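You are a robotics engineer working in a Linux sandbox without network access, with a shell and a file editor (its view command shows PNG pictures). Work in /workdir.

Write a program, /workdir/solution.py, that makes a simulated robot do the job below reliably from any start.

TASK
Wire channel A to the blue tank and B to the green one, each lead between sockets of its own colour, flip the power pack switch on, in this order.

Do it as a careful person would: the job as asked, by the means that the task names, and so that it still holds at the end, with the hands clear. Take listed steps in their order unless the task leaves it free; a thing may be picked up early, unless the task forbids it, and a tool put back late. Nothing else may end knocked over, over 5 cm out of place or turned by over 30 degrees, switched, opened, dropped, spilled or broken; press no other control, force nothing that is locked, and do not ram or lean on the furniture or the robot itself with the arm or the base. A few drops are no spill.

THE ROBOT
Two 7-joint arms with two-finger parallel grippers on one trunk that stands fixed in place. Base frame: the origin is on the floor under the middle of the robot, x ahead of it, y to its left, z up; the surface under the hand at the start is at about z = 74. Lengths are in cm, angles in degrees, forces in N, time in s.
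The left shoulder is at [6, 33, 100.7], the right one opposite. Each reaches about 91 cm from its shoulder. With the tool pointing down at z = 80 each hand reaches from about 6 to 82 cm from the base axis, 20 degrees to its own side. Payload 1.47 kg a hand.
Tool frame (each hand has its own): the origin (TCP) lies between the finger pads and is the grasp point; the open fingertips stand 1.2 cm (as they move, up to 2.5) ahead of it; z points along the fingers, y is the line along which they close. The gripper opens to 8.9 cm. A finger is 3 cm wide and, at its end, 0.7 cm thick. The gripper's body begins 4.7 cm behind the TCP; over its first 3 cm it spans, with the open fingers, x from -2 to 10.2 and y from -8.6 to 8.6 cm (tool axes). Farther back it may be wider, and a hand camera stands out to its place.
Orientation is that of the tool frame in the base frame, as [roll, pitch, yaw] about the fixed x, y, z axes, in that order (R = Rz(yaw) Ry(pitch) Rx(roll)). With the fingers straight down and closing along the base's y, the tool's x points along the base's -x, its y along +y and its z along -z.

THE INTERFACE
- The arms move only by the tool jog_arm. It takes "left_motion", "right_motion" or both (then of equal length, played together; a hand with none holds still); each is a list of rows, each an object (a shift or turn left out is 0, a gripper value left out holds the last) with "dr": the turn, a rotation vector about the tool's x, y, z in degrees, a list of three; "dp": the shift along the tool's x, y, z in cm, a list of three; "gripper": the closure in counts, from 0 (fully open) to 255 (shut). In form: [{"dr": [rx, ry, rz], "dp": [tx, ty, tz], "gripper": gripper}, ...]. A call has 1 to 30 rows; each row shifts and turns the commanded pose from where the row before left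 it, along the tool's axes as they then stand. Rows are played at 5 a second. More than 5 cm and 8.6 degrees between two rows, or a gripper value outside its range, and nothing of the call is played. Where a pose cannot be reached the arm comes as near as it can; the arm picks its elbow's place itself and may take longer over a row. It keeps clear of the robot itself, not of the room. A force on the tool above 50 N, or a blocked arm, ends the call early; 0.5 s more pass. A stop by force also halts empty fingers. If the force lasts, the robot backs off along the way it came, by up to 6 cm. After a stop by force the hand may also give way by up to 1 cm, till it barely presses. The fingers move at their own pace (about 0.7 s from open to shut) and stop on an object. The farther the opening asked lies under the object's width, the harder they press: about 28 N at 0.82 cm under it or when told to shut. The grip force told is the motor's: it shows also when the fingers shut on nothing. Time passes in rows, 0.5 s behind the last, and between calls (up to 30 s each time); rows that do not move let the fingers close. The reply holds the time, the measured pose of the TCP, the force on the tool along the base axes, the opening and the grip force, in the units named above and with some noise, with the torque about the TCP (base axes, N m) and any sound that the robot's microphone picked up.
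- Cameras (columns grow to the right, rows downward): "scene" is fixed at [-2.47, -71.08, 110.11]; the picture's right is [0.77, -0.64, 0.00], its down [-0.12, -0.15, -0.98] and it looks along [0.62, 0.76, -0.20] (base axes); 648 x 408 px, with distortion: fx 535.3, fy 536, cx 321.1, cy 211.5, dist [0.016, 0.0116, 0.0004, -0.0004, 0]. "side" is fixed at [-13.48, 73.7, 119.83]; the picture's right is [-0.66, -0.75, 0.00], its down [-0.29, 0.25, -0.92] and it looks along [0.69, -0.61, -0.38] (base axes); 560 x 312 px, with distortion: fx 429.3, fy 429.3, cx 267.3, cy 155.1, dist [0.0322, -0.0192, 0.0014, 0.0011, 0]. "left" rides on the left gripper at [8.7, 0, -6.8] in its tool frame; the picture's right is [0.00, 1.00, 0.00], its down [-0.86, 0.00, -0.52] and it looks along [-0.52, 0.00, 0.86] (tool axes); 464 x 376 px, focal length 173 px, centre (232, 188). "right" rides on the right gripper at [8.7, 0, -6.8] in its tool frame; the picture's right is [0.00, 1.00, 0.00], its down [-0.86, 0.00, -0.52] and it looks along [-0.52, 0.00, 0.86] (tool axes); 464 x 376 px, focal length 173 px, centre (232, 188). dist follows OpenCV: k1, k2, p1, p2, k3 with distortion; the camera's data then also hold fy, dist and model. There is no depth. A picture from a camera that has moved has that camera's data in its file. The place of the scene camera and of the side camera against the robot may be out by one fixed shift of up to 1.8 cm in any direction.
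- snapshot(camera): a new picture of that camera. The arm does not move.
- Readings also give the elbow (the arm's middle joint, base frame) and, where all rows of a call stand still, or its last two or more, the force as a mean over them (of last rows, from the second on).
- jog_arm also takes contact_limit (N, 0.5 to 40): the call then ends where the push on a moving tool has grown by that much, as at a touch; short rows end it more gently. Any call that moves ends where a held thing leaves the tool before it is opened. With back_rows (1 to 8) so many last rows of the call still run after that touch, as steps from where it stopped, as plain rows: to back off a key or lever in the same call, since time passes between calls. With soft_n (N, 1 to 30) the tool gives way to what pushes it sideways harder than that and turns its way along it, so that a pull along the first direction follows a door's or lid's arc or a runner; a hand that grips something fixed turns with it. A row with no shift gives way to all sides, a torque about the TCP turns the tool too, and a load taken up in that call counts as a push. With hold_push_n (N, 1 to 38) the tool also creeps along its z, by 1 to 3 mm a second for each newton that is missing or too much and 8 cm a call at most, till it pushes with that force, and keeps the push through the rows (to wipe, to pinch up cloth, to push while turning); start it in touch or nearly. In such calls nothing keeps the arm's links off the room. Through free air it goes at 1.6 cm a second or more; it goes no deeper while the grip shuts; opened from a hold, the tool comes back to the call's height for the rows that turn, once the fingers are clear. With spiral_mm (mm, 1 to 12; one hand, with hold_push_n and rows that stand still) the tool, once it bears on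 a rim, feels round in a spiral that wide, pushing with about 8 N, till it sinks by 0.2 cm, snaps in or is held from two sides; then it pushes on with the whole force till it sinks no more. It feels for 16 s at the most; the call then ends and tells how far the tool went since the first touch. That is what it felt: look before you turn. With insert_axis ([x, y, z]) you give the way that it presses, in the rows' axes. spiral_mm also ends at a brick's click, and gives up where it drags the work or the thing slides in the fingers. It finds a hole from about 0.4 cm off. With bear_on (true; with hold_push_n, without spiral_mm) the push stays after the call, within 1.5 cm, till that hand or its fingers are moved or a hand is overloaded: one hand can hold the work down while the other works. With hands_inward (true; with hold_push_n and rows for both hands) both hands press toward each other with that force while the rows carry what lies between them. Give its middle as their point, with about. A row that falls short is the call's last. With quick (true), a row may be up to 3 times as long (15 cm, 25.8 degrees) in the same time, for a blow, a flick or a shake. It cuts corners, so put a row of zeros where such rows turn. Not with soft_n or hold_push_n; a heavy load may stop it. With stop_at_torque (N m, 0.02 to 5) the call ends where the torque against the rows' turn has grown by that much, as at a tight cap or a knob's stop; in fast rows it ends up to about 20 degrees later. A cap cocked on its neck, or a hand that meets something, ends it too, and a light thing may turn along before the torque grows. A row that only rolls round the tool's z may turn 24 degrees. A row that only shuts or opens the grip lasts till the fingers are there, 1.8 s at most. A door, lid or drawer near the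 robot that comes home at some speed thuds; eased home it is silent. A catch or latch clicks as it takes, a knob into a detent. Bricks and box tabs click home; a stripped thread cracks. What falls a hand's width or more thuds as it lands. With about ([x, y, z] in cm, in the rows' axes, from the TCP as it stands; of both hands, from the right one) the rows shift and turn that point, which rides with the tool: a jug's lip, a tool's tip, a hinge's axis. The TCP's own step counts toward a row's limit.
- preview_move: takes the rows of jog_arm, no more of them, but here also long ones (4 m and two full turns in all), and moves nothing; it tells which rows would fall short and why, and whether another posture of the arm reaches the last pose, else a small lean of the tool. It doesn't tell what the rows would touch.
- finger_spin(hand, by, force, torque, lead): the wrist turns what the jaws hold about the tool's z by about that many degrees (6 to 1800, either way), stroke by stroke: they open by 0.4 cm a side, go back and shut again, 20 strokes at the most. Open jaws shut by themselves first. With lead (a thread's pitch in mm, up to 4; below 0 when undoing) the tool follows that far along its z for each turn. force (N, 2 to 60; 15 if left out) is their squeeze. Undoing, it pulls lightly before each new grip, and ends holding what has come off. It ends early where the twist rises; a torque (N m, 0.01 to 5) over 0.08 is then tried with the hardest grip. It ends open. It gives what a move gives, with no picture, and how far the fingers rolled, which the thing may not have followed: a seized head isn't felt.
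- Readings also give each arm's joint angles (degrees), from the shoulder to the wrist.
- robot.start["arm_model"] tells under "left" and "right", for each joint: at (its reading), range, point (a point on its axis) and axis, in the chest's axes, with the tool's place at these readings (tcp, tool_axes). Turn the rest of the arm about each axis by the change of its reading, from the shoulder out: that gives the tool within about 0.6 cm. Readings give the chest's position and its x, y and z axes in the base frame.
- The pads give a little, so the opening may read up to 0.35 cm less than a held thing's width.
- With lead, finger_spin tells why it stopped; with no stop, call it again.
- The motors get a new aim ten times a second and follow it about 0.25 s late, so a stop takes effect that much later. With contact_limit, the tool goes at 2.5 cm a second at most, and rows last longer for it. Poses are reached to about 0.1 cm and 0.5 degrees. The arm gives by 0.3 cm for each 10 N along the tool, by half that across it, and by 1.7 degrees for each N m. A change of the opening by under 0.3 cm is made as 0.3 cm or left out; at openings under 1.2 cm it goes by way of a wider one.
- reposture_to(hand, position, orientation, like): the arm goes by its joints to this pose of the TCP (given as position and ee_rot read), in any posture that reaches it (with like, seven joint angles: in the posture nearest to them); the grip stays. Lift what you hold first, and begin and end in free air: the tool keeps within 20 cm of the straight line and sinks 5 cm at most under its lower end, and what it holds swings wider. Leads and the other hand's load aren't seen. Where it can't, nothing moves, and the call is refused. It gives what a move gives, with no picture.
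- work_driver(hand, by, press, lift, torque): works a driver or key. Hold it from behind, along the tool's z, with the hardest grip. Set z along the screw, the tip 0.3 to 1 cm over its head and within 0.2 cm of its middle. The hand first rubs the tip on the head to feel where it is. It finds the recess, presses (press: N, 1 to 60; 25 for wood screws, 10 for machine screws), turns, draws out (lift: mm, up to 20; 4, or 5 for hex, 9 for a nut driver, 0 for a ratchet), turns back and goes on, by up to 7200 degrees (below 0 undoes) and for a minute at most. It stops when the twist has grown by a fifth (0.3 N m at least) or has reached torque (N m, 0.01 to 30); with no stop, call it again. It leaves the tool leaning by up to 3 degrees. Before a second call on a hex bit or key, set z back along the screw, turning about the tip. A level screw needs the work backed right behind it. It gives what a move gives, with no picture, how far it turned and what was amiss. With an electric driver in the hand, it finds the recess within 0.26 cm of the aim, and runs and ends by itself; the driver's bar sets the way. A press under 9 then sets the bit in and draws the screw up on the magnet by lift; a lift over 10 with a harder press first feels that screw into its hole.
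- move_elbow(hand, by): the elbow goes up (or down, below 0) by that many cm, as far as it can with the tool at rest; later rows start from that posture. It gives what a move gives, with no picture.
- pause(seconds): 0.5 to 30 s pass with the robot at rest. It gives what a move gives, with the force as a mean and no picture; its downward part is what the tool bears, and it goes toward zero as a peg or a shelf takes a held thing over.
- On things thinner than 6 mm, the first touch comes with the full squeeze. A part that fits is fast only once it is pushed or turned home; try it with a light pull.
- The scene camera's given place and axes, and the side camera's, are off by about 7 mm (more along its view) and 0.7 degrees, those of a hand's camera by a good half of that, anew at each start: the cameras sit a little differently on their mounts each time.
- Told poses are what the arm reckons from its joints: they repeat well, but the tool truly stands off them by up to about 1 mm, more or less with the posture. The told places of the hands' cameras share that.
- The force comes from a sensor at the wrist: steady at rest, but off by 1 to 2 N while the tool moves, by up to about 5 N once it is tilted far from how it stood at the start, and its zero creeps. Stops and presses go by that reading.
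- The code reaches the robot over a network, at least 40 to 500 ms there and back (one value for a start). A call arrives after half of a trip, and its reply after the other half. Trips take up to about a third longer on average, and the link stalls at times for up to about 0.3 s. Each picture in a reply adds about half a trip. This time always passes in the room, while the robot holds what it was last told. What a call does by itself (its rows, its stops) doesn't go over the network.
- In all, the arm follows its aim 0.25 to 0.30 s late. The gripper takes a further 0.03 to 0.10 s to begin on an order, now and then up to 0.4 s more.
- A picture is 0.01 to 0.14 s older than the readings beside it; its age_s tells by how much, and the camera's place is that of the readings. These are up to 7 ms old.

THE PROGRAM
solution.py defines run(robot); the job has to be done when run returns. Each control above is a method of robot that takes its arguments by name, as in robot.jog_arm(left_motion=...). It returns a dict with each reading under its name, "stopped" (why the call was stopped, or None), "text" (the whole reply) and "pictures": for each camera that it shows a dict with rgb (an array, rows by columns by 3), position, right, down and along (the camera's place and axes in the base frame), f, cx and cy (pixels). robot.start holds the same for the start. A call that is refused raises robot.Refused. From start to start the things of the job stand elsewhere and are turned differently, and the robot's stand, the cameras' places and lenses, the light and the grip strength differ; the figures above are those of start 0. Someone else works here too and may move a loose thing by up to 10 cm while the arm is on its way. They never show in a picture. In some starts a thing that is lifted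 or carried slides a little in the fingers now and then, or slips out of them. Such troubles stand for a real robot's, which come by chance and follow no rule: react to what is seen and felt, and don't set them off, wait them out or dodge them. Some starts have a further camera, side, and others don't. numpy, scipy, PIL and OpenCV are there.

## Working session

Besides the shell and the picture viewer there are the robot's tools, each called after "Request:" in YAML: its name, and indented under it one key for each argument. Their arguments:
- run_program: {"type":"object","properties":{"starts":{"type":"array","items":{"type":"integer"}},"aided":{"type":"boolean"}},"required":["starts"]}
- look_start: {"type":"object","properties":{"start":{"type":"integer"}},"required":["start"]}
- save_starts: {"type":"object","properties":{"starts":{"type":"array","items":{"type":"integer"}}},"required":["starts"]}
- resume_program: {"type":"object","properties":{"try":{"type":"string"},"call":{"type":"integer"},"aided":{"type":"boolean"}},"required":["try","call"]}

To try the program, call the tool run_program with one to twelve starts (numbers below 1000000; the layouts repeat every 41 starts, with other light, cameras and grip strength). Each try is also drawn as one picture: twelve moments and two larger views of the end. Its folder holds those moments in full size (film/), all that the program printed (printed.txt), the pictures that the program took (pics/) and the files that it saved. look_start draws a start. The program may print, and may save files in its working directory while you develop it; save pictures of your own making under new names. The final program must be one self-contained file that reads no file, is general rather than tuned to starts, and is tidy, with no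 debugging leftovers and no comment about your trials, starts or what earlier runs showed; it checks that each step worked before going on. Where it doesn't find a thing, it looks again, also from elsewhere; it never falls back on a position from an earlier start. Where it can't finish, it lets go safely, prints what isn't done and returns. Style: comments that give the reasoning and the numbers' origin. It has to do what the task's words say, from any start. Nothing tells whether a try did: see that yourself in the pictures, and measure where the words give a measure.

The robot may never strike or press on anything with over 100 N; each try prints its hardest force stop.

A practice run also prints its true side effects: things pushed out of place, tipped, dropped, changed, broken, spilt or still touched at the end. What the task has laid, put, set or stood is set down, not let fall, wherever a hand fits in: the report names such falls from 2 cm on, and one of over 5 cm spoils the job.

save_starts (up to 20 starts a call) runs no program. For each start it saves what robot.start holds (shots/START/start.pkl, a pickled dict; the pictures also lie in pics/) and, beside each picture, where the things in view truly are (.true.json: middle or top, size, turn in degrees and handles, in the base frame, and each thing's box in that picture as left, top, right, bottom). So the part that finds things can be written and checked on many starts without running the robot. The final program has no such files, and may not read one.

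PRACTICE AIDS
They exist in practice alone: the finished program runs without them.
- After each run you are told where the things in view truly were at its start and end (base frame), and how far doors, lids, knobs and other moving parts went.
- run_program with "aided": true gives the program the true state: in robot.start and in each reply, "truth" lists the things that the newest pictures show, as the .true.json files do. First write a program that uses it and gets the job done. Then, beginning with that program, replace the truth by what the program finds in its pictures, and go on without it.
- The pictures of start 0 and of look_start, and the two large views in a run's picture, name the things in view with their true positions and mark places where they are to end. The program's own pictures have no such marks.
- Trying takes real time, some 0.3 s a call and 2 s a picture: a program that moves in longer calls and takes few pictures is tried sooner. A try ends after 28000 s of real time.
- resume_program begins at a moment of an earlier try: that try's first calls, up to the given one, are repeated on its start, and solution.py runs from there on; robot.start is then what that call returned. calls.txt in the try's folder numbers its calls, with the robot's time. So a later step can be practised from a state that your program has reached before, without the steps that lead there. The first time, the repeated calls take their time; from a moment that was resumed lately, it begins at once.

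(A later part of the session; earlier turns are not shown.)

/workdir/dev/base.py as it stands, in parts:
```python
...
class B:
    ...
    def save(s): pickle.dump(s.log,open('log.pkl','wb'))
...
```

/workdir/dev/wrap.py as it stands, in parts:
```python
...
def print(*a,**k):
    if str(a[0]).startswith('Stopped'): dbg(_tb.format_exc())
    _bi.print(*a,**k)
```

Request:
run_program:
  starts: [35,36,37,38,39,40,500123,731004,86420,999331]

```text
start 35: the program ran to its end; ended at 725 s after 386 calls; force stops 0; side effects: none; picture: runs/074_start35/film.png
truly, at the start (base frame, cm): red lead middle [37.4, 18.1, 74.2]; red plug middle [37.7, 2.2, 74.6], turned 102.0 degrees; red plug middle [42.6, 3.1, 74.6], turned 104.0 degrees; black lead middle [49.4, 21.4, 74.2]; black plug middle [49.3, 5.6, 74.6], turned 102.0 degrees; black plug middle [54.2, 6.3, 74.6], turned 96.0 degrees; black lead middle [48.2, -28.7, 74.4]; black plug middle [38.0, -16.2, 74.6], turned -63.0 degrees; black plug middle [42.8, -14.1, 74.6], turned -55.0 degrees; red lead middle [48.4, -17.1, 74.2]; red plug middle [54.8, -2.6, 74.6], turned -2.0 degrees; red plug middle [59.0, -5.4, 74.6], turned 30.0 degrees; power pack switch middle [67.5, -0.5, 83.4], turned to -12.0 degrees (shut -12.0, open 12.0)
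truly, at the end (base frame, cm): red lead middle [51.7, 11.9, 76.1]; red plug middle [65.9, 16.6, 78.8], turned 116.0 degrees; red plug middle [64.0, 2.4, 78.8], turned -130.0 degrees; black lead middle [49.4, 14.5, 76.2]; black plug middle [60.7, 27.4, 78.8], turned -117.0 degrees; black plug middle [64.0, 6.6, 78.8], turned -152.0 degrees; black lead middle [47.7, -8.8, 76.1]; black plug middle [58.0, -19.0, 78.8], turned -62.0 degrees; black plug middle [64.0, -3.4, 78.8], turned 3.0 degrees; red lead middle [49.7, -18.2, 76.0]; red plug middle [58.6, -31.0, 78.8], turned -37.0 degrees; red plug middle [64.0, -7.6, 78.8], turned -90.0 degrees; power pack switch middle [67.6, -0.5, 83.4], turned to 12.0 degrees (shut -12.0, open 12.0); green blotting tank middle [65.6, -24.6, 79.3], turned -87.0 degrees; blue blotting tank middle [69.8, 25.1, 79.3], turned -64.0 degrees
truly, parts that move: power pack switch turns from -12 (shut) to 12 (open) degrees: -12 at the start, -12 to 12 on the way, 12 at the end
Done: finding the things
Done: wiring channel A to the blue tank
Done: wiring channel B to the green tank
Done: switching the power pack on

start 36: the program ran to its end; ended at 628 s after 360 calls; force stops 0; side effects: none; picture: runs/074_start36/film.png
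truly, at the start (base frame, cm): red lead middle [41.0, 26.0, 74.2]; red plug middle [42.3, 10.2, 74.6], turned 105.0 degrees; red plug middle [47.2, 11.4, 74.6], turned 107.0 degrees; black lead middle [55.2, 40.3, 74.2]; black plug middle [46.1, 27.3, 74.6], turned 68.0 degrees; black plug middle [50.6, 25.1, 74.6], turned 62.0 degrees; black lead middle [43.1, -24.1, 74.5]; black plug middle [33.7, -11.7, 74.6], turned 172.0 degrees; black plug middle [38.6, -8.6, 74.6], turned -65.0 degrees; red lead middle [44.4, -16.5, 74.3]; red plug middle [43.8, -0.9, 74.6], turned 146.0 degrees; red plug middle [48.8, -1.1, 74.6], turned 98.0 degrees; power pack switch middle [63.0, 10.7, 83.4], turned to -12.0 degrees (shut -12.0, open 12.0)
truly, at the end (base frame, cm): red lead middle [47.7, 24.0, 75.9]; red plug middle [62.6, 29.1, 78.8], turned -121.0 degrees; red plug middle [59.4, 13.4, 78.8], turned 115.0 degrees; black lead middle [48.3, 30.0, 76.3]; black plug middle [62.5, 41.1, 78.8], turned 166.0 degrees; black plug middle [59.2, 17.6, 78.8], turned -143.0 degrees; black lead middle [51.9, -5.1, 76.3]; black plug middle [67.9, -8.2, 78.8], turned -21.0 degrees; black plug middle [59.7, 7.6, 78.8], turned 11.0 degrees; red lead middle [51.6, -10.2, 75.9]; red plug middle [66.9, -20.1, 78.8], turned 38.0 degrees; red plug middle [59.9, 3.4, 78.8], turned 6.0 degrees; power pack switch middle [63.1, 10.7, 83.4], turned to 12.0 degrees (shut -12.0, open 12.0); blue blotting tank middle [69.8, 35.1, 79.3], turned -90.0 degrees
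truly, parts that move: power pack switch turns from -12 (shut) to 12 (open) degrees: -12 at the start, -12 to 12 on the way, 12 at the end
Done: finding the things
Done: wiring channel A to the blue tank
Done: wiring channel B to the green tank
Done: switching the power pack on

start 37: the program ran to its end; ended at 568 s after 342 calls; force stops 0; side effects: none; picture: runs/074_start37/film.png
truly, at the start (base frame, cm): red lead middle [48.8, 31.2, 74.2]; red plug middle [39.1, 18.6, 74.6], turned 63.0 degrees; red plug middle [43.5, 16.2, 74.6], turned 65.0 degrees; black lead middle [58.6, 13.9, 74.2]; black plug middle [47.3, 2.8, 74.6], turned 57.0 degrees; black plug middle [51.3, -0.2, 74.6], turned 51.0 degrees; black lead middle [41.4, -15.7, 74.4]; black plug middle [36.8, -2.0, 74.6], turned 115.0 degrees; black plug middle [41.3, 1.3, 74.6], turned 98.0 degrees; red lead middle [44.8, -23.6, 74.3]; red plug middle [48.6, -8.4, 74.6], turned -108.0 degrees; red plug middle [52.9, -9.9, 74.6], turned 67.0 degrees; power pack switch middle [61.8, -0.1, 83.4], turned to -12.0 degrees (shut -12.0, open 12.0)
truly, at the end (base frame, cm): red lead middle [50.5, 14.9, 76.0]; red plug middle [66.1, 16.5, 78.8], turned 112.0 degrees; red plug middle [59.0, 3.4, 78.8], turned 154.0 degrees; black lead middle [57.2, 22.2, 75.6]; black plug middle [61.7, 27.7, 78.8], turned 134.0 degrees; black plug middle [59.8, 7.5, 78.8], turned 148.0 degrees; black lead middle [48.6, -13.3, 76.3]; black plug middle [64.4, -19.4, 78.8], turned -33.0 degrees; black plug middle [57.8, -2.3, 78.8], turned -90.0 degrees; red lead middle [47.9, -19.1, 76.0]; red plug middle [62.1, -31.2, 78.8], turned -77.0 degrees; red plug middle [57.0, -6.4, 78.8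], turned -71.0 degrees; power pack switch middle [61.9, -0.2, 83.4], turned to 12.0 degrees (shut -12.0, open 12.0); green blotting tank middle [70.3, -26.7, 79.3], turned -101.0 degrees
truly, parts that move: power pack switch turns from -12 (shut) to 12 (open) degrees: -12 at the start, -12 to 12 on the way, 12 at the end
Done: finding the things
Done: wiring channel A to the blue tank
Done: wiring channel B to the green tank
Done: switching the power pack on

start 38: the program ran to its end; ended at 838 s after 431 calls; force stops 0; side effects: none; picture: runs/074_start38/film.png
truly, at the start (base frame, cm): red lead middle [32.3, 36.4, 73.7]; red plug middle [37.6, 21.4, 74.6], turned -137.0 degrees; red plug middle [42.0, 23.8, 74.6], turned -167.0 degrees; black lead middle [60.6, 33.3, 74.2]; black plug middle [52.1, 20.0, 74.6], turned 70.0 degrees; black plug middle [56.7, 18.0, 74.6], turned 64.0 degrees; black lead middle [37.6, -27.0, 74.2]; black plug middle [39.1, -11.2, 74.6], turned 83.0 degrees; black plug middle [43.9, -12.4, 74.6], turned 70.0 degrees; red lead middle [48.9, -13.4, 74.2]; red plug middle [44.0, 2.0, 74.6], turned 99.0 degrees; red plug middle [49.0, 2.1, 74.6], turned 83.0 degrees; power pack switch middle [66.6, 4.7, 83.4], turned to -12.0 degrees (shut -12.0, open 12.0)
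truly, at the end (base frame, cm): red lead middle [49.5, 17.1, 76.0]; red plug middle [63.0, 24.7, 78.8], turned 121.0 degrees; red plug middle [63.1, 7.7, 78.8], turned 144.0 degrees; black lead middle [59.4, 31.2, 75.6]; black plug middle [61.0, 36.5, 78.8], turned 110.0 degrees; black plug middle [63.2, 11.9, 78.8], turned 101.0 degrees; black lead middle [51.8, -9.1, 76.2]; black plug middle [66.5, -15.8, 78.8], turned -40.0 degrees; black plug middle [63.0, 1.9, 78.8], turned -3.0 degrees; red lead middle [51.4, -13.9, 76.3]; red plug middle [63.4, -27.4, 78.8], turned -10.0 degrees; red plug middle [62.9, -2.3, 78.8], turned 58.0 degrees; power pack switch middle [66.7, 4.7, 83.4], turned to 12.0 degrees (shut -12.0, open 12.0); blue blotting tank middle [69.2, 31.8, 79.3], turned -80.0 degrees
truly, parts that move: power pack switch turns from -12 (shut) to 12 (open) degrees: -12 at the start, -12 to 12 on the way, 12 at the end
Done: finding the things
Done: wiring channel A to the blue tank
Done: wiring channel B to the green tank
Done: switching the power pack on

start 39: the program ran to its end; ended at 694 s after 394 calls; force stops 0; side effects: none; picture: runs/074_start39/film.png
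truly, at the start (base frame, cm): red lead middle [47.4, 42.0, 74.2]; red plug middle [41.9, 27.1, 74.6], turned 80.0 degrees; red plug middle [46.8, 26.1, 74.6], turned 82.0 degrees; black lead middle [53.8, 32.5, 74.2]; black plug middle [49.3, 17.3, 74.6], turned 86.0 degrees; black plug middle [54.3, 16.7, 74.6], turned 80.0 degrees; black lead middle [45.6, -5.3, 74.2]; black plug middle [37.3, 8.2, 74.6], turned 128.0 degrees; black plug middle [41.9, 10.2, 74.6], turned 104.0 degrees; red lead middle [51.6, -19.2, 74.3]; red plug middle [51.3, -3.6, 74.6], turned -100.0 degrees; red plug middle [56.6, -3.8, 74.6], turned 70.0 degrees; power pack switch middle [66.3, 9.2, 83.4], turned to -12.0 degrees (shut -12.0, open 12.0)
truly, at the end (base frame, cm): red lead middle [51.7, 17.0, 76.4]; red plug middle [66.9, 26.5, 78.8], turned 126.0 degrees; red plug middle [62.9, 12.3, 78.8], turned -114.0 degrees; black lead middle [48.8, 26.4, 76.2]; black plug middle [60.0, 36.3, 78.8], turned 159.0 degrees; black plug middle [63.1, 16.5, 78.8], turned -145.0 degrees; black lead middle [55.0, -2.9, 77.2]; black plug middle [73.3, -7.9, 78.8], turned 54.0 degrees; black plug middle [62.7, 6.4, 78.8], turned 126.0 degrees; red lead middle [52.2, -8.7, 75.9]; red plug middle [66.4, -17.7, 78.8], turned 9.0 degrees; red plug middle [62.6, 2.3, 78.8], turned -71.0 degrees; power pack switch middle [66.4, 9.2, 83.4], turned to 12.0 degrees (shut -12.0, open 12.0); blue blotting tank middle [69.4, 35.6, 79.3], turned -55.0 degrees
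truly, parts that move: power pack switch turns from -12 (shut) to 12 (open) degrees: -12 at the start, -12 to 12 on the way, 12 at the end
Done: finding the things
Done: wiring channel A to the blue tank
Done: wiring channel B to the green tank
Done: switching the power pack on

start 40: the program ran to its end; ended at 647 s after 376 calls; force stops 0; side effects: none; picture: runs/074_start40/film.png
truly, at the start (base frame, cm): red lead middle [28.6, 25.0, 74.1]; red plug middle [31.6, 9.4, 74.6], turned -161.0 degrees; red plug middle [36.3, 11.1, 74.6], turned -175.0 degrees; black lead middle [57.5, 13.4, 74.2]; black plug middle [46.1, 2.4, 74.6], turned 57.0 degrees; black plug middle [50.1, -0.6, 74.6], turned 51.0 degrees; black lead middle [28.2, -18.4, 74.0]; black plug middle [32.4, -3.1, 74.6], turned 37.0 degrees; black plug middle [36.9, -5.2, 74.6], turned -13.0 degrees; red lead middle [41.5, -28.3, 74.2]; red plug middle [43.5, -12.6, 74.6], turned 79.0 degrees; red plug middle [48.3, -14.0, 74.6], turned 73.0 degrees; power pack switch middle [63.3, -0.1, 83.4], turned to -12.0 degrees (shut -12.0, open 12.0); green blotting tank middle [64.3, -29.1, 79.3], turned -122.0 degrees
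truly, at the end (base frame, cm): red lead middle [43.8, 7.9, 76.1]; red plug middle [55.3, 18.9, 78.8], turned 149.0 degrees; red plug middle [59.5, 2.3, 78.8], turned 146.0 degrees; black lead middle [53.9, 19.9, 75.4]; black plug middle [52.1, 30.4, 78.8], turned -75.0 degrees; black plug middle [58.9, 6.5, 78.8], turned 105.0 degrees; black lead middle [47.8, -13.8, 76.1]; black plug middle [61.5, -20.1, 78.8], turned -65.0 degrees; black plug middle [60.2, -3.4, 78.8], turned 60.0 degrees; red lead middle [45.6, -15.9, 76.2]; red plug middle [55.0, -30.2, 78.8], turned 29.0 degrees; red plug middle [60.7, -7.6, 78.8], turned -10.0 degrees; power pack switch middle [63.4, -0.1, 83.4], turned to 12.0 degrees (shut -12.0, open 12.0); blue blotting tank middle [60.7, 26.6, 79.3], turned -75.0 degrees; green blotting tank middle [64.4, -29.1, 79.3], turned -123.0 degrees
truly, parts that move: power pack switch turns from -12 (shut) to 12 (open) degrees: -12 at the start, -12 to 12 on the way, 12 at the end
Done: finding the things
Done: wiring channel A to the blue tank
Done: wiring channel B to the green tank
Done: switching the power pack on

start 500123: the program ran to its end; ended at 793 s after 447 calls; force stops 0; side effects: none; picture: runs/074_start500123/film.png
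truly, at the start (base frame, cm): red lead middle [52.0, 25.0, 74.4]; red plug middle [44.0, 11.5, 74.6], turned 69.0 degrees; red plug middle [48.7, 9.6, 74.6], turned 67.0 degrees; black lead middle [43.2, 37.9, 74.2]; black plug middle [50.8, 24.0, 74.6], turned 128.0 degrees; black plug middle [54.8, 27.1, 74.6], turned 124.0 degrees; black lead middle [38.8, -21.6, 74.2]; black plug middle [37.6, -5.7, 74.6], turned 92.0 degrees; black plug middle [42.6, -6.2, 74.6], turned 79.0 degrees; red lead middle [51.4, -14.9, 74.2]; red plug middle [52.3, 1.0, 74.6], turned 82.0 degrees; red plug middle [57.2, -0.1, 74.6], turned 77.0 degrees; power pack switch middle [66.4, 8.8, 83.4], turned to -12.0 degrees (shut -12.0, open 12.0)
truly, at the end (base frame, cm): red lead middle [56.0, 24.5, 76.2]; red plug middle [70.2, 27.3, 78.8], turned 110.0 degrees; red plug middle [63.5, 12.3, 78.8], turned 125.0 degrees; black lead middle [52.7, 28.7, 76.0]; black plug middle [66.4, 38.7, 78.8], turned 162.0 degrees; black plug middle [64.2, 16.4, 78.8], turned 106.0 degrees; black lead middle [52.3, -4.2, 76.2]; black plug middle [67.4, -10.4, 78.8], turned -75.0 degrees; black plug middle [62.4, 6.6, 78.8], turned -82.0 degrees; red lead middle [51.3, -9.6, 76.1]; red plug middle [64.7, -22.1, 78.8], turned -30.0 degrees; red plug middle [61.7, 2.4, 78.8], turned -14.0 degrees; power pack switch middle [66.5, 8.8, 83.4], turned to 12.0 degrees (shut -12.0, open 12.0)
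truly, parts that move: power pack switch turns from -12 (shut) to 12 (open) degrees: -12 at the start, -12 to 12 on the way, 12 at the end
Done: finding the things
Done: wiring channel A to the blue tank
Done: wiring channel B to the green tank
Done: switching the power pack on

start 731004: the program ran to its end; ended at 890 s after 419 calls; force stops 0; side effects: none; picture: runs/074_start731004/film.png
truly, at the start (base frame, cm): red lead middle [39.5, 20.3, 74.3]; red plug middle [29.0, 8.2, 74.6], turned -56.0 degrees; red plug middle [33.5, 5.7, 74.6], turned 58.0 degrees; black lead middle [37.0, 23.0, 74.4]; black plug middle [40.5, 5.7, 74.6], turned -73.0 degrees; black plug middle [40.3, 10.6, 74.6], turned -91.0 degrees; black lead middle [34.2, -24.6, 74.2]; black plug middle [27.8, -10.1, 74.6], turned 112.0 degrees; black plug middle [32.7, -8.9, 74.6], turned 98.0 degrees; red lead middle [52.1, -31.7, 74.2]; red plug middle [43.7, -18.3, 74.6], turned 118.0 degrees; red plug middle [48.3, -16.3, 74.6], turned 113.0 degrees; power pack switch middle [52.1, 0.5, 83.4], turned to -12.0 degrees (shut -12.0, open 12.0); blue blotting tank middle [54.8, 26.1, 79.3], turned -69.0 degrees; power pack middle [58.8, 0.3, 78.6], turned -92.0 degrees
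truly, at the end (base frame, cm): red lead middle [35.8, 12.0, 76.0]; red plug middle [50.4, 17.8, 78.8], turned 113.0 degrees; red plug middle [48.7, 3.5, 78.8], turned 102.0 degrees; black lead middle [32.9, 15.9, 76.0]; black plug middle [48.9, 7.7, 78.8], turned -139.0 degrees; black plug middle [45.9, 28.9, 78.8], turned -89.0 degrees; black lead middle [39.1, -14.0, 76.1]; black plug middle [54.9, -17.9, 78.8], turned 13.0 degrees; black plug middle [48.6, -2.3, 78.8], turned -7.0 degrees; red lead middle [40.4, -20.3, 76.1]; red plug middle [55.9, -29.8, 78.8], turned -24.0 degrees; red plug middle [48.4, -6.5, 78.8], turned -44.0 degrees; power pack switch middle [52.3, 0.5, 83.4], turned to 12.0 degrees (shut -12.0, open 12.0); blue blotting tank middle [54.9, 26.0, 79.3], turned -68.0 degrees; green blotting tank middle [62.6, -23.2, 79.3], turned -85.0 degrees
truly, parts that move: power pack switch turns from -12 (shut) to 12 (open) degrees: -12 at the start, -12 to 12 on the way, 12 at the end
Done: finding the things
Done: wiring channel A to the blue tank
Done: wiring channel B to the green tank
Done: switching the power pack on

start 86420: the program ran to its end; ended at 647 s after 379 calls; force stops 0; side effects: none; picture: runs/074_start86420/film.png
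truly, at the start (base frame, cm): red lead middle [40.6, 40.5, 74.2]; red plug middle [36.9, 25.0, 74.6], turned 87.0 degrees; red plug middle [41.9, 24.6, 74.6], turned 90.0 degrees; black lead middle [45.6, 21.2, 74.2]; black plug middle [45.2, 5.0, 74.6], turned 111.0 degrees; black plug middle [49.9, 6.7, 74.6], turned 111.0 degrees; black lead middle [40.0, -14.0, 74.2]; black plug middle [34.8, 1.0, 74.6], turned 107.0 degrees; black plug middle [39.7, 1.9, 74.6], turned 94.0 degrees; red lead middle [53.8, -24.9, 74.2]; red plug middle [49.9, -10.1, 74.6], turned 116.0 degrees; red plug middle [54.7, -8.7, 74.6], turned 98.0 degrees; power pack switch middle [62.1, 5.6, 83.4], turned to -12.0 degrees (shut -12.0, open 12.0)
truly, at the end (base frame, cm): red lead middle [50.0, 20.2, 76.2]; red plug middle [66.2, 23.4, 78.8], turned 93.0 degrees; red plug middle [58.5, 8.3, 78.8], turned 153.0 degrees; black lead middle [50.5, 25.6, 76.1]; black plug middle [65.8, 35.4, 78.8], turned -149.0 degrees; black plug middle [58.3, 12.5, 78.8], turned 150.0 degrees; black lead middle [44.6, -5.9, 76.1]; black plug middle [58.1, -13.7, 78.8], turned -34.0 degrees; black plug middle [58.7, 2.5, 78.8], turned -30.0 degrees; red lead middle [46.0, -13.7, 76.1]; red plug middle [57.9, -25.7, 78.8], turned 27.0 degrees; red plug middle [58.9, -1.7, 78.8], turned -23.0 degrees; power pack switch middle [62.2, 5.6, 83.4], turned to 12.0 degrees (shut -12.0, open 12.0); green blotting tank middle [65.3, -19.8, 79.3], turned -91.0 degrees
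truly, parts that move: power pack switch turns from -12 (shut) to 12 (open) degrees: -12 at the start, -12 to 12 on the way, 12 at the end
Done: finding the things
Done: wiring channel A to the blue tank
Done: wiring channel B to the green tank
Done: switching the power pack on

start 999331: the program ran to its end; ended at 739 s after 385 calls; force stops 0; side effects: none; picture: runs/074_start999331/film.png
truly, at the start (base frame, cm): red lead middle [32.3, 36.4, 73.7]; red plug middle [37.6, 21.4, 74.6], turned -137.0 degrees; red plug middle [42.0, 23.8, 74.6], turned -167.0 degrees; black lead middle [60.6, 33.3, 74.2]; black plug middle [52.1, 20.0, 74.6], turned 70.0 degrees; black plug middle [56.7, 18.0, 74.6], turned 64.0 degrees; black lead middle [37.6, -27.0, 74.2]; black plug middle [39.1, -11.2, 74.6], turned 83.0 degrees; black plug middle [43.9, -12.4, 74.6], turned 70.0 degrees; red lead middle [48.9, -13.4, 74.2]; red plug middle [44.0, 2.0, 74.6], turned 99.0 degrees; red plug middle [49.0, 2.1, 74.6], turned 83.0 degrees; power pack switch middle [66.6, 4.7, 83.4], turned to -12.0 degrees (shut -12.0, open 12.0); blue blotting tank middle [69.1, 31.8, 79.3], turned -80.0 degrees
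truly, at the end (base frame, cm): red lead middle [49.3, 16.2, 76.0]; red plug middle [63.0, 24.7, 78.8], turned -116.0 degrees; red plug middle [63.1, 7.7, 78.8], turned 138.0 degrees; black lead middle [59.0, 31.2, 75.6]; black plug middle [61.0, 36.5, 78.8], turned 140.0 degrees; black plug middle [63.2, 11.9, 78.8], turned 111.0 degrees; black lead middle [51.8, -9.2, 76.2]; black plug middle [66.5, -15.8, 78.8], turned 3.0 degrees; black plug middle [63.0, 1.9, 78.8], turned 57.0 degrees; red lead middle [51.3, -13.9, 76.3]; red plug middle [63.4, -27.3, 78.8], turned 28.0 degrees; red plug middle [62.9, -2.3, 78.8], turned 63.0 degrees; power pack switch middle [66.7, 4.7, 83.4], turned to 12.0 degrees (shut -12.0, open 12.0); blue blotting tank middle [69.1, 31.8, 79.3], turned -80.0 degrees
truly, parts that move: power pack switch turns from -12 (shut) to 12 (open) degrees: -12 at the start, -12 to 12 on the way, 12 at the end
Done: finding the things
Done: wiring channel A to the blue tank
Done: wiring channel B to the green tank
Done: switching the power pack on
```

```bash
cd /workdir; md5sum solution.py runs/074_start35/solution.py; python - <<'EOF'
import numpy as np
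# switch; pack plugs A black, A red, B black, B red; tanks (middle, turn, black plug, red plug) where reported
D={35:((67.6,-.5),[(64,6.6),(64,2.4),(64,-3.4),(64,-7.6)],[((65.6,-24.6),-87,(58,-19),(58.6,-31)),((69.8,25.1),-64,(60.7,27.4),(65.9,16.6))]),
36:((63.1,10.7),[(59.2,17.6),(59.4,13.4),(59.7,7.6),(59.9,3.4)],[((69.8,35.1),-90,(62.5,41.1),(62.6,29.1))]),
37:((61.9,-.2),[(59.8,7.5),(59,3.4),(57.8,-2.3),(57,-6.4)],[((70.3,-26.7),-101,(64.4,-19.4),(62.1,-31.2))]),
38:((66.7,4.7),[(63.2,11.9),(63.1,7.7),(63,1.9),(62.9,-2.3)],[((69.2,31.8),-80,(61,36.5),(63,24.7))]),
39:((66.4,9.2),[(63.1,16.5),(62.9,12.3),(62.7,6.4),(62.6,2.3)],[((69.4,35.6),-55,(60,36.3),(66.9,26.5))]),
40:((63.4,-.1),[(58.9,6.5),(59.5,2.3),(60.2,-3.4),(60.7,-7.6)],[((60.7,26.6),-75,(52.1,30.4),(55.3,18.9)),((64.4,-29.1),-123,(61.5,-20.1),(55,-30.2))]),
500123:((66.5,8.8),[(64.2,16.4),(63.5,12.3),(62.4,6.6),(61.7,2.4)],[]),
731004:((52.3,.5),[(48.9,7.7),(48.7,3.5),(48.6,-2.3),(48.4,-6.5)],[((54.9,26),-68,(45.9,28.9),(50.4,17.8)),((62.6,-23.2),-85,(54.9,-17.9),(55.9,-29.8))]),
86420:((62.2,5.6),[(58.3,12.5),(58.5,8.3),(58.7,2.5),(58.9,-1.7)],[((65.3,-19.8),-91,(58.1,-13.7),(57.9,-25.7))]),
999331:((66.7,4.7),[(63.2,11.9),(63.1,7.7),(63,1.9),(62.9,-2.3)],[((69.1,31.8),-80,(61,36.5),(63,24.7))])}
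for k,(sw,P,T) in D.items():
    P=np.array(P);l=P[0]-P[3];l/=np.linalg.norm(l);A=np.array([[l[1],-l[0]],l])
    s=str(((P-sw)@A.T).round(1).tolist())
    for m,t,*Q in T:
        a=np.radians(t+90);A=np.array([[np.cos(a),np.sin(a)],[-np.sin(a),np.cos(a)]]);s+=' tank'+str(((np.array(Q)-m)@A.T).round(1).tolist())
    print(k,s)
EOF
cat runs/074_*/calls.txt | awk '{$1="";$2="";print}' | sort | uniq -c
```

```text
ae8dff97cba63462de1f9b043951a464  solution.py
ae8dff97cba63462de1f9b043951a464  runs/074_start35/solution.py
35 [[-3.6, 7.1], [-3.6, 2.9], [-3.6, -2.9], [-3.6, -7.1]] tank[[-7.3, 6.0], [-7.3, -6.0]] tank[[-7.2, 6.1], [-7.2, -5.9]]
36 [[-3.6, 7.1], [-3.6, 2.9], [-3.5, -2.9], [-3.6, -7.1]] tank[[-7.3, 6.0], [-7.2, -6.0]]
37 [[-3.6, 7.1], [-3.6, 3.0], [-3.6, -2.9], [-3.6, -7.0]] tank[[-7.2, 6.0], [-7.2, -6.0]]
38 [[-3.7, 7.1], [-3.7, 2.9], [-3.6, -2.9], [-3.7, -7.1]] tank[[-7.3, 6.1], [-7.3, -5.9]]
39 [[-3.6, 7.2], [-3.6, 3.0], [-3.6, -2.9], [-3.6, -7.0]] tank[[-7.3, 6.0], [-7.3, -6.0]]
40 [[-3.6, 7.1], [-3.6, 2.9], [-3.6, -2.9], [-3.6, -7.1]] tank[[-7.3, 5.9], [-7.2, -6.0]] tank[[-7.3, 6.0], [-7.3, -6.0]]
500123 [[-3.6, 7.1], [-3.6, 2.9], [-3.6, -2.9], [-3.6, -7.1]]
731004 [[-3.7, 7.1], [-3.7, 2.9], [-3.6, -2.9], [-3.7, -7.1]] tank[[-7.3, 6.1], [-7.2, -5.9]] tank[[-7.2, 6.0], [-7.2, -6.0]]
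86420 [[-3.6, 7.1], [-3.6, 2.9], [-3.6, -2.9], [-3.6, -7.2]] tank[[-7.3, 6.0], [-7.3, -6.0]]
999331 [[-3.7, 7.1], [-3.7, 2.9], [-3.6, -2.9], [-3.7, -7.1]] tank[[-7.2, 6.0], [-7.2, -5.9]]
   3317   s jog_arm
    602   s snapshot
```

View /workdir/runs/074_start39/film.png

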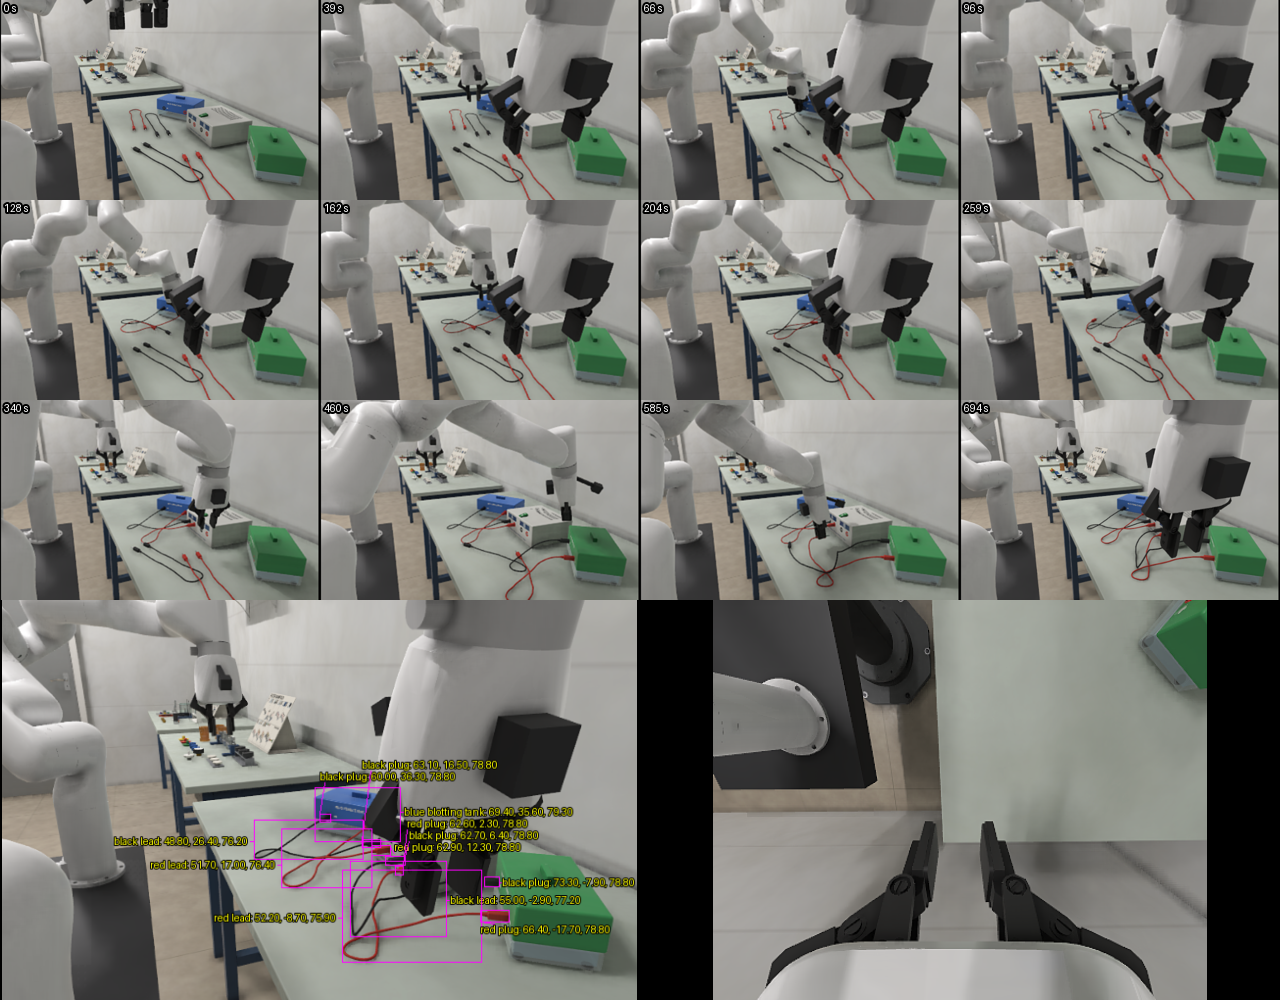

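```bash
cd /workdir; python - <<'EOF'
import glob,re
from PIL import Image,ImageDraw
S=[35,36,37,38,39,40,500123,731004,86420,999331];W,H=260,170
out=Image.new('RGB',(W*6,H*5))
for i,s in enumerate(S):
    f=lambda h:sorted(glob.glob(f'runs/074_start{s}/pics/*_{h}.png'),key=lambda p:int(re.search(r'pics/(\d+)',p).group(1)))
    for j,p in enumerate((f('left')[-1],f('right')[-2],f('right')[-1])):
        im=Image.open(p).convert('RGB').crop((102,0,362,170));ImageDraw.Draw(im).text((3,155),str(s),fill='yellow');out.paste(im,((i%2*3+j)*W,i//2*H))
out.save('view/final_ends.png')
EOF
```

```text
(no output)
```

View /workdir/view/final_ends.png

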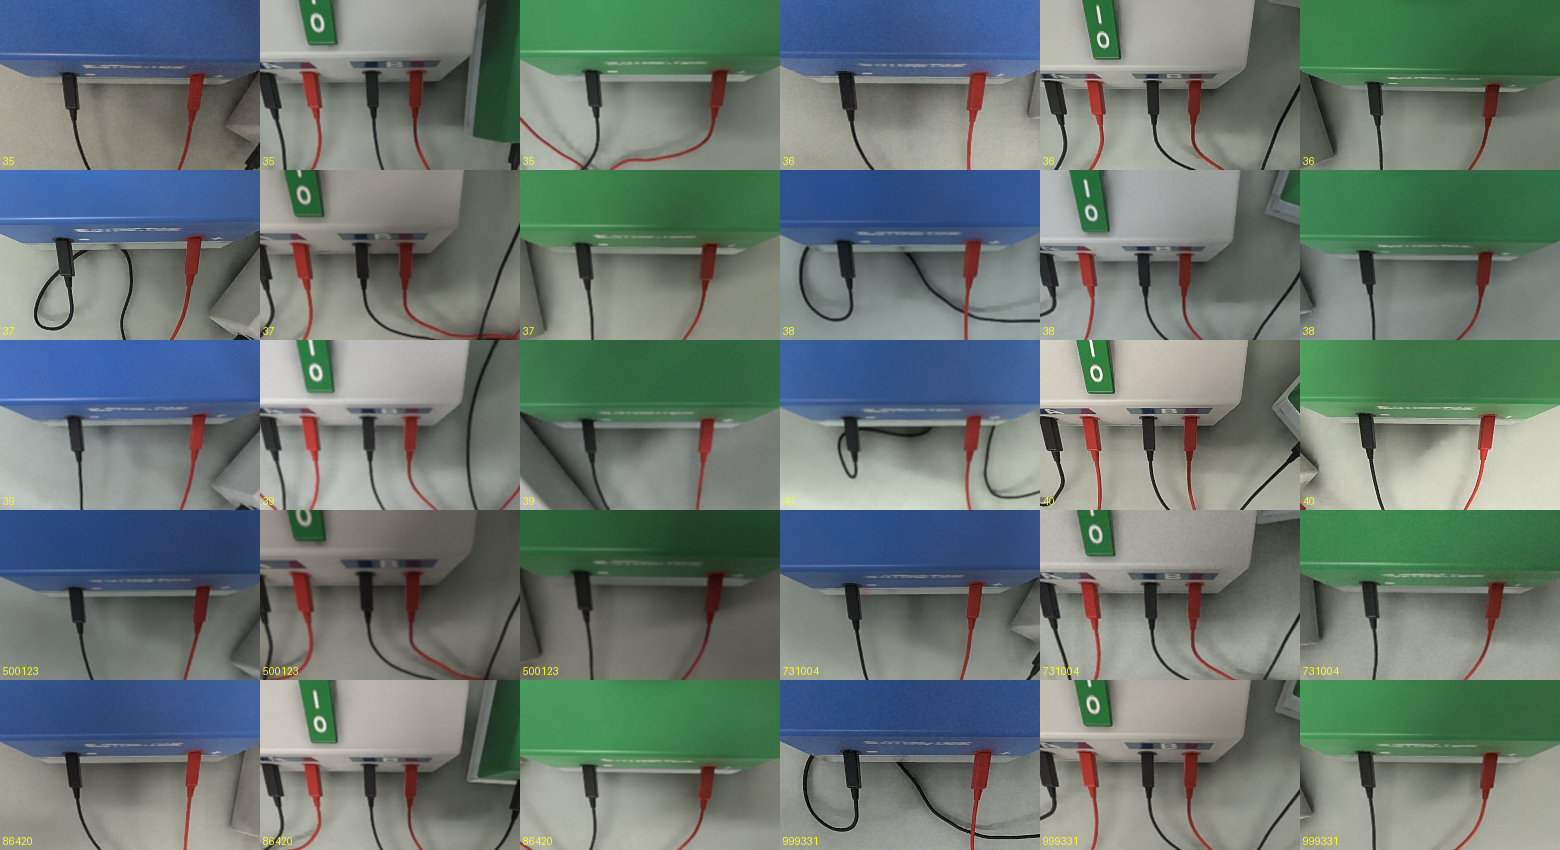

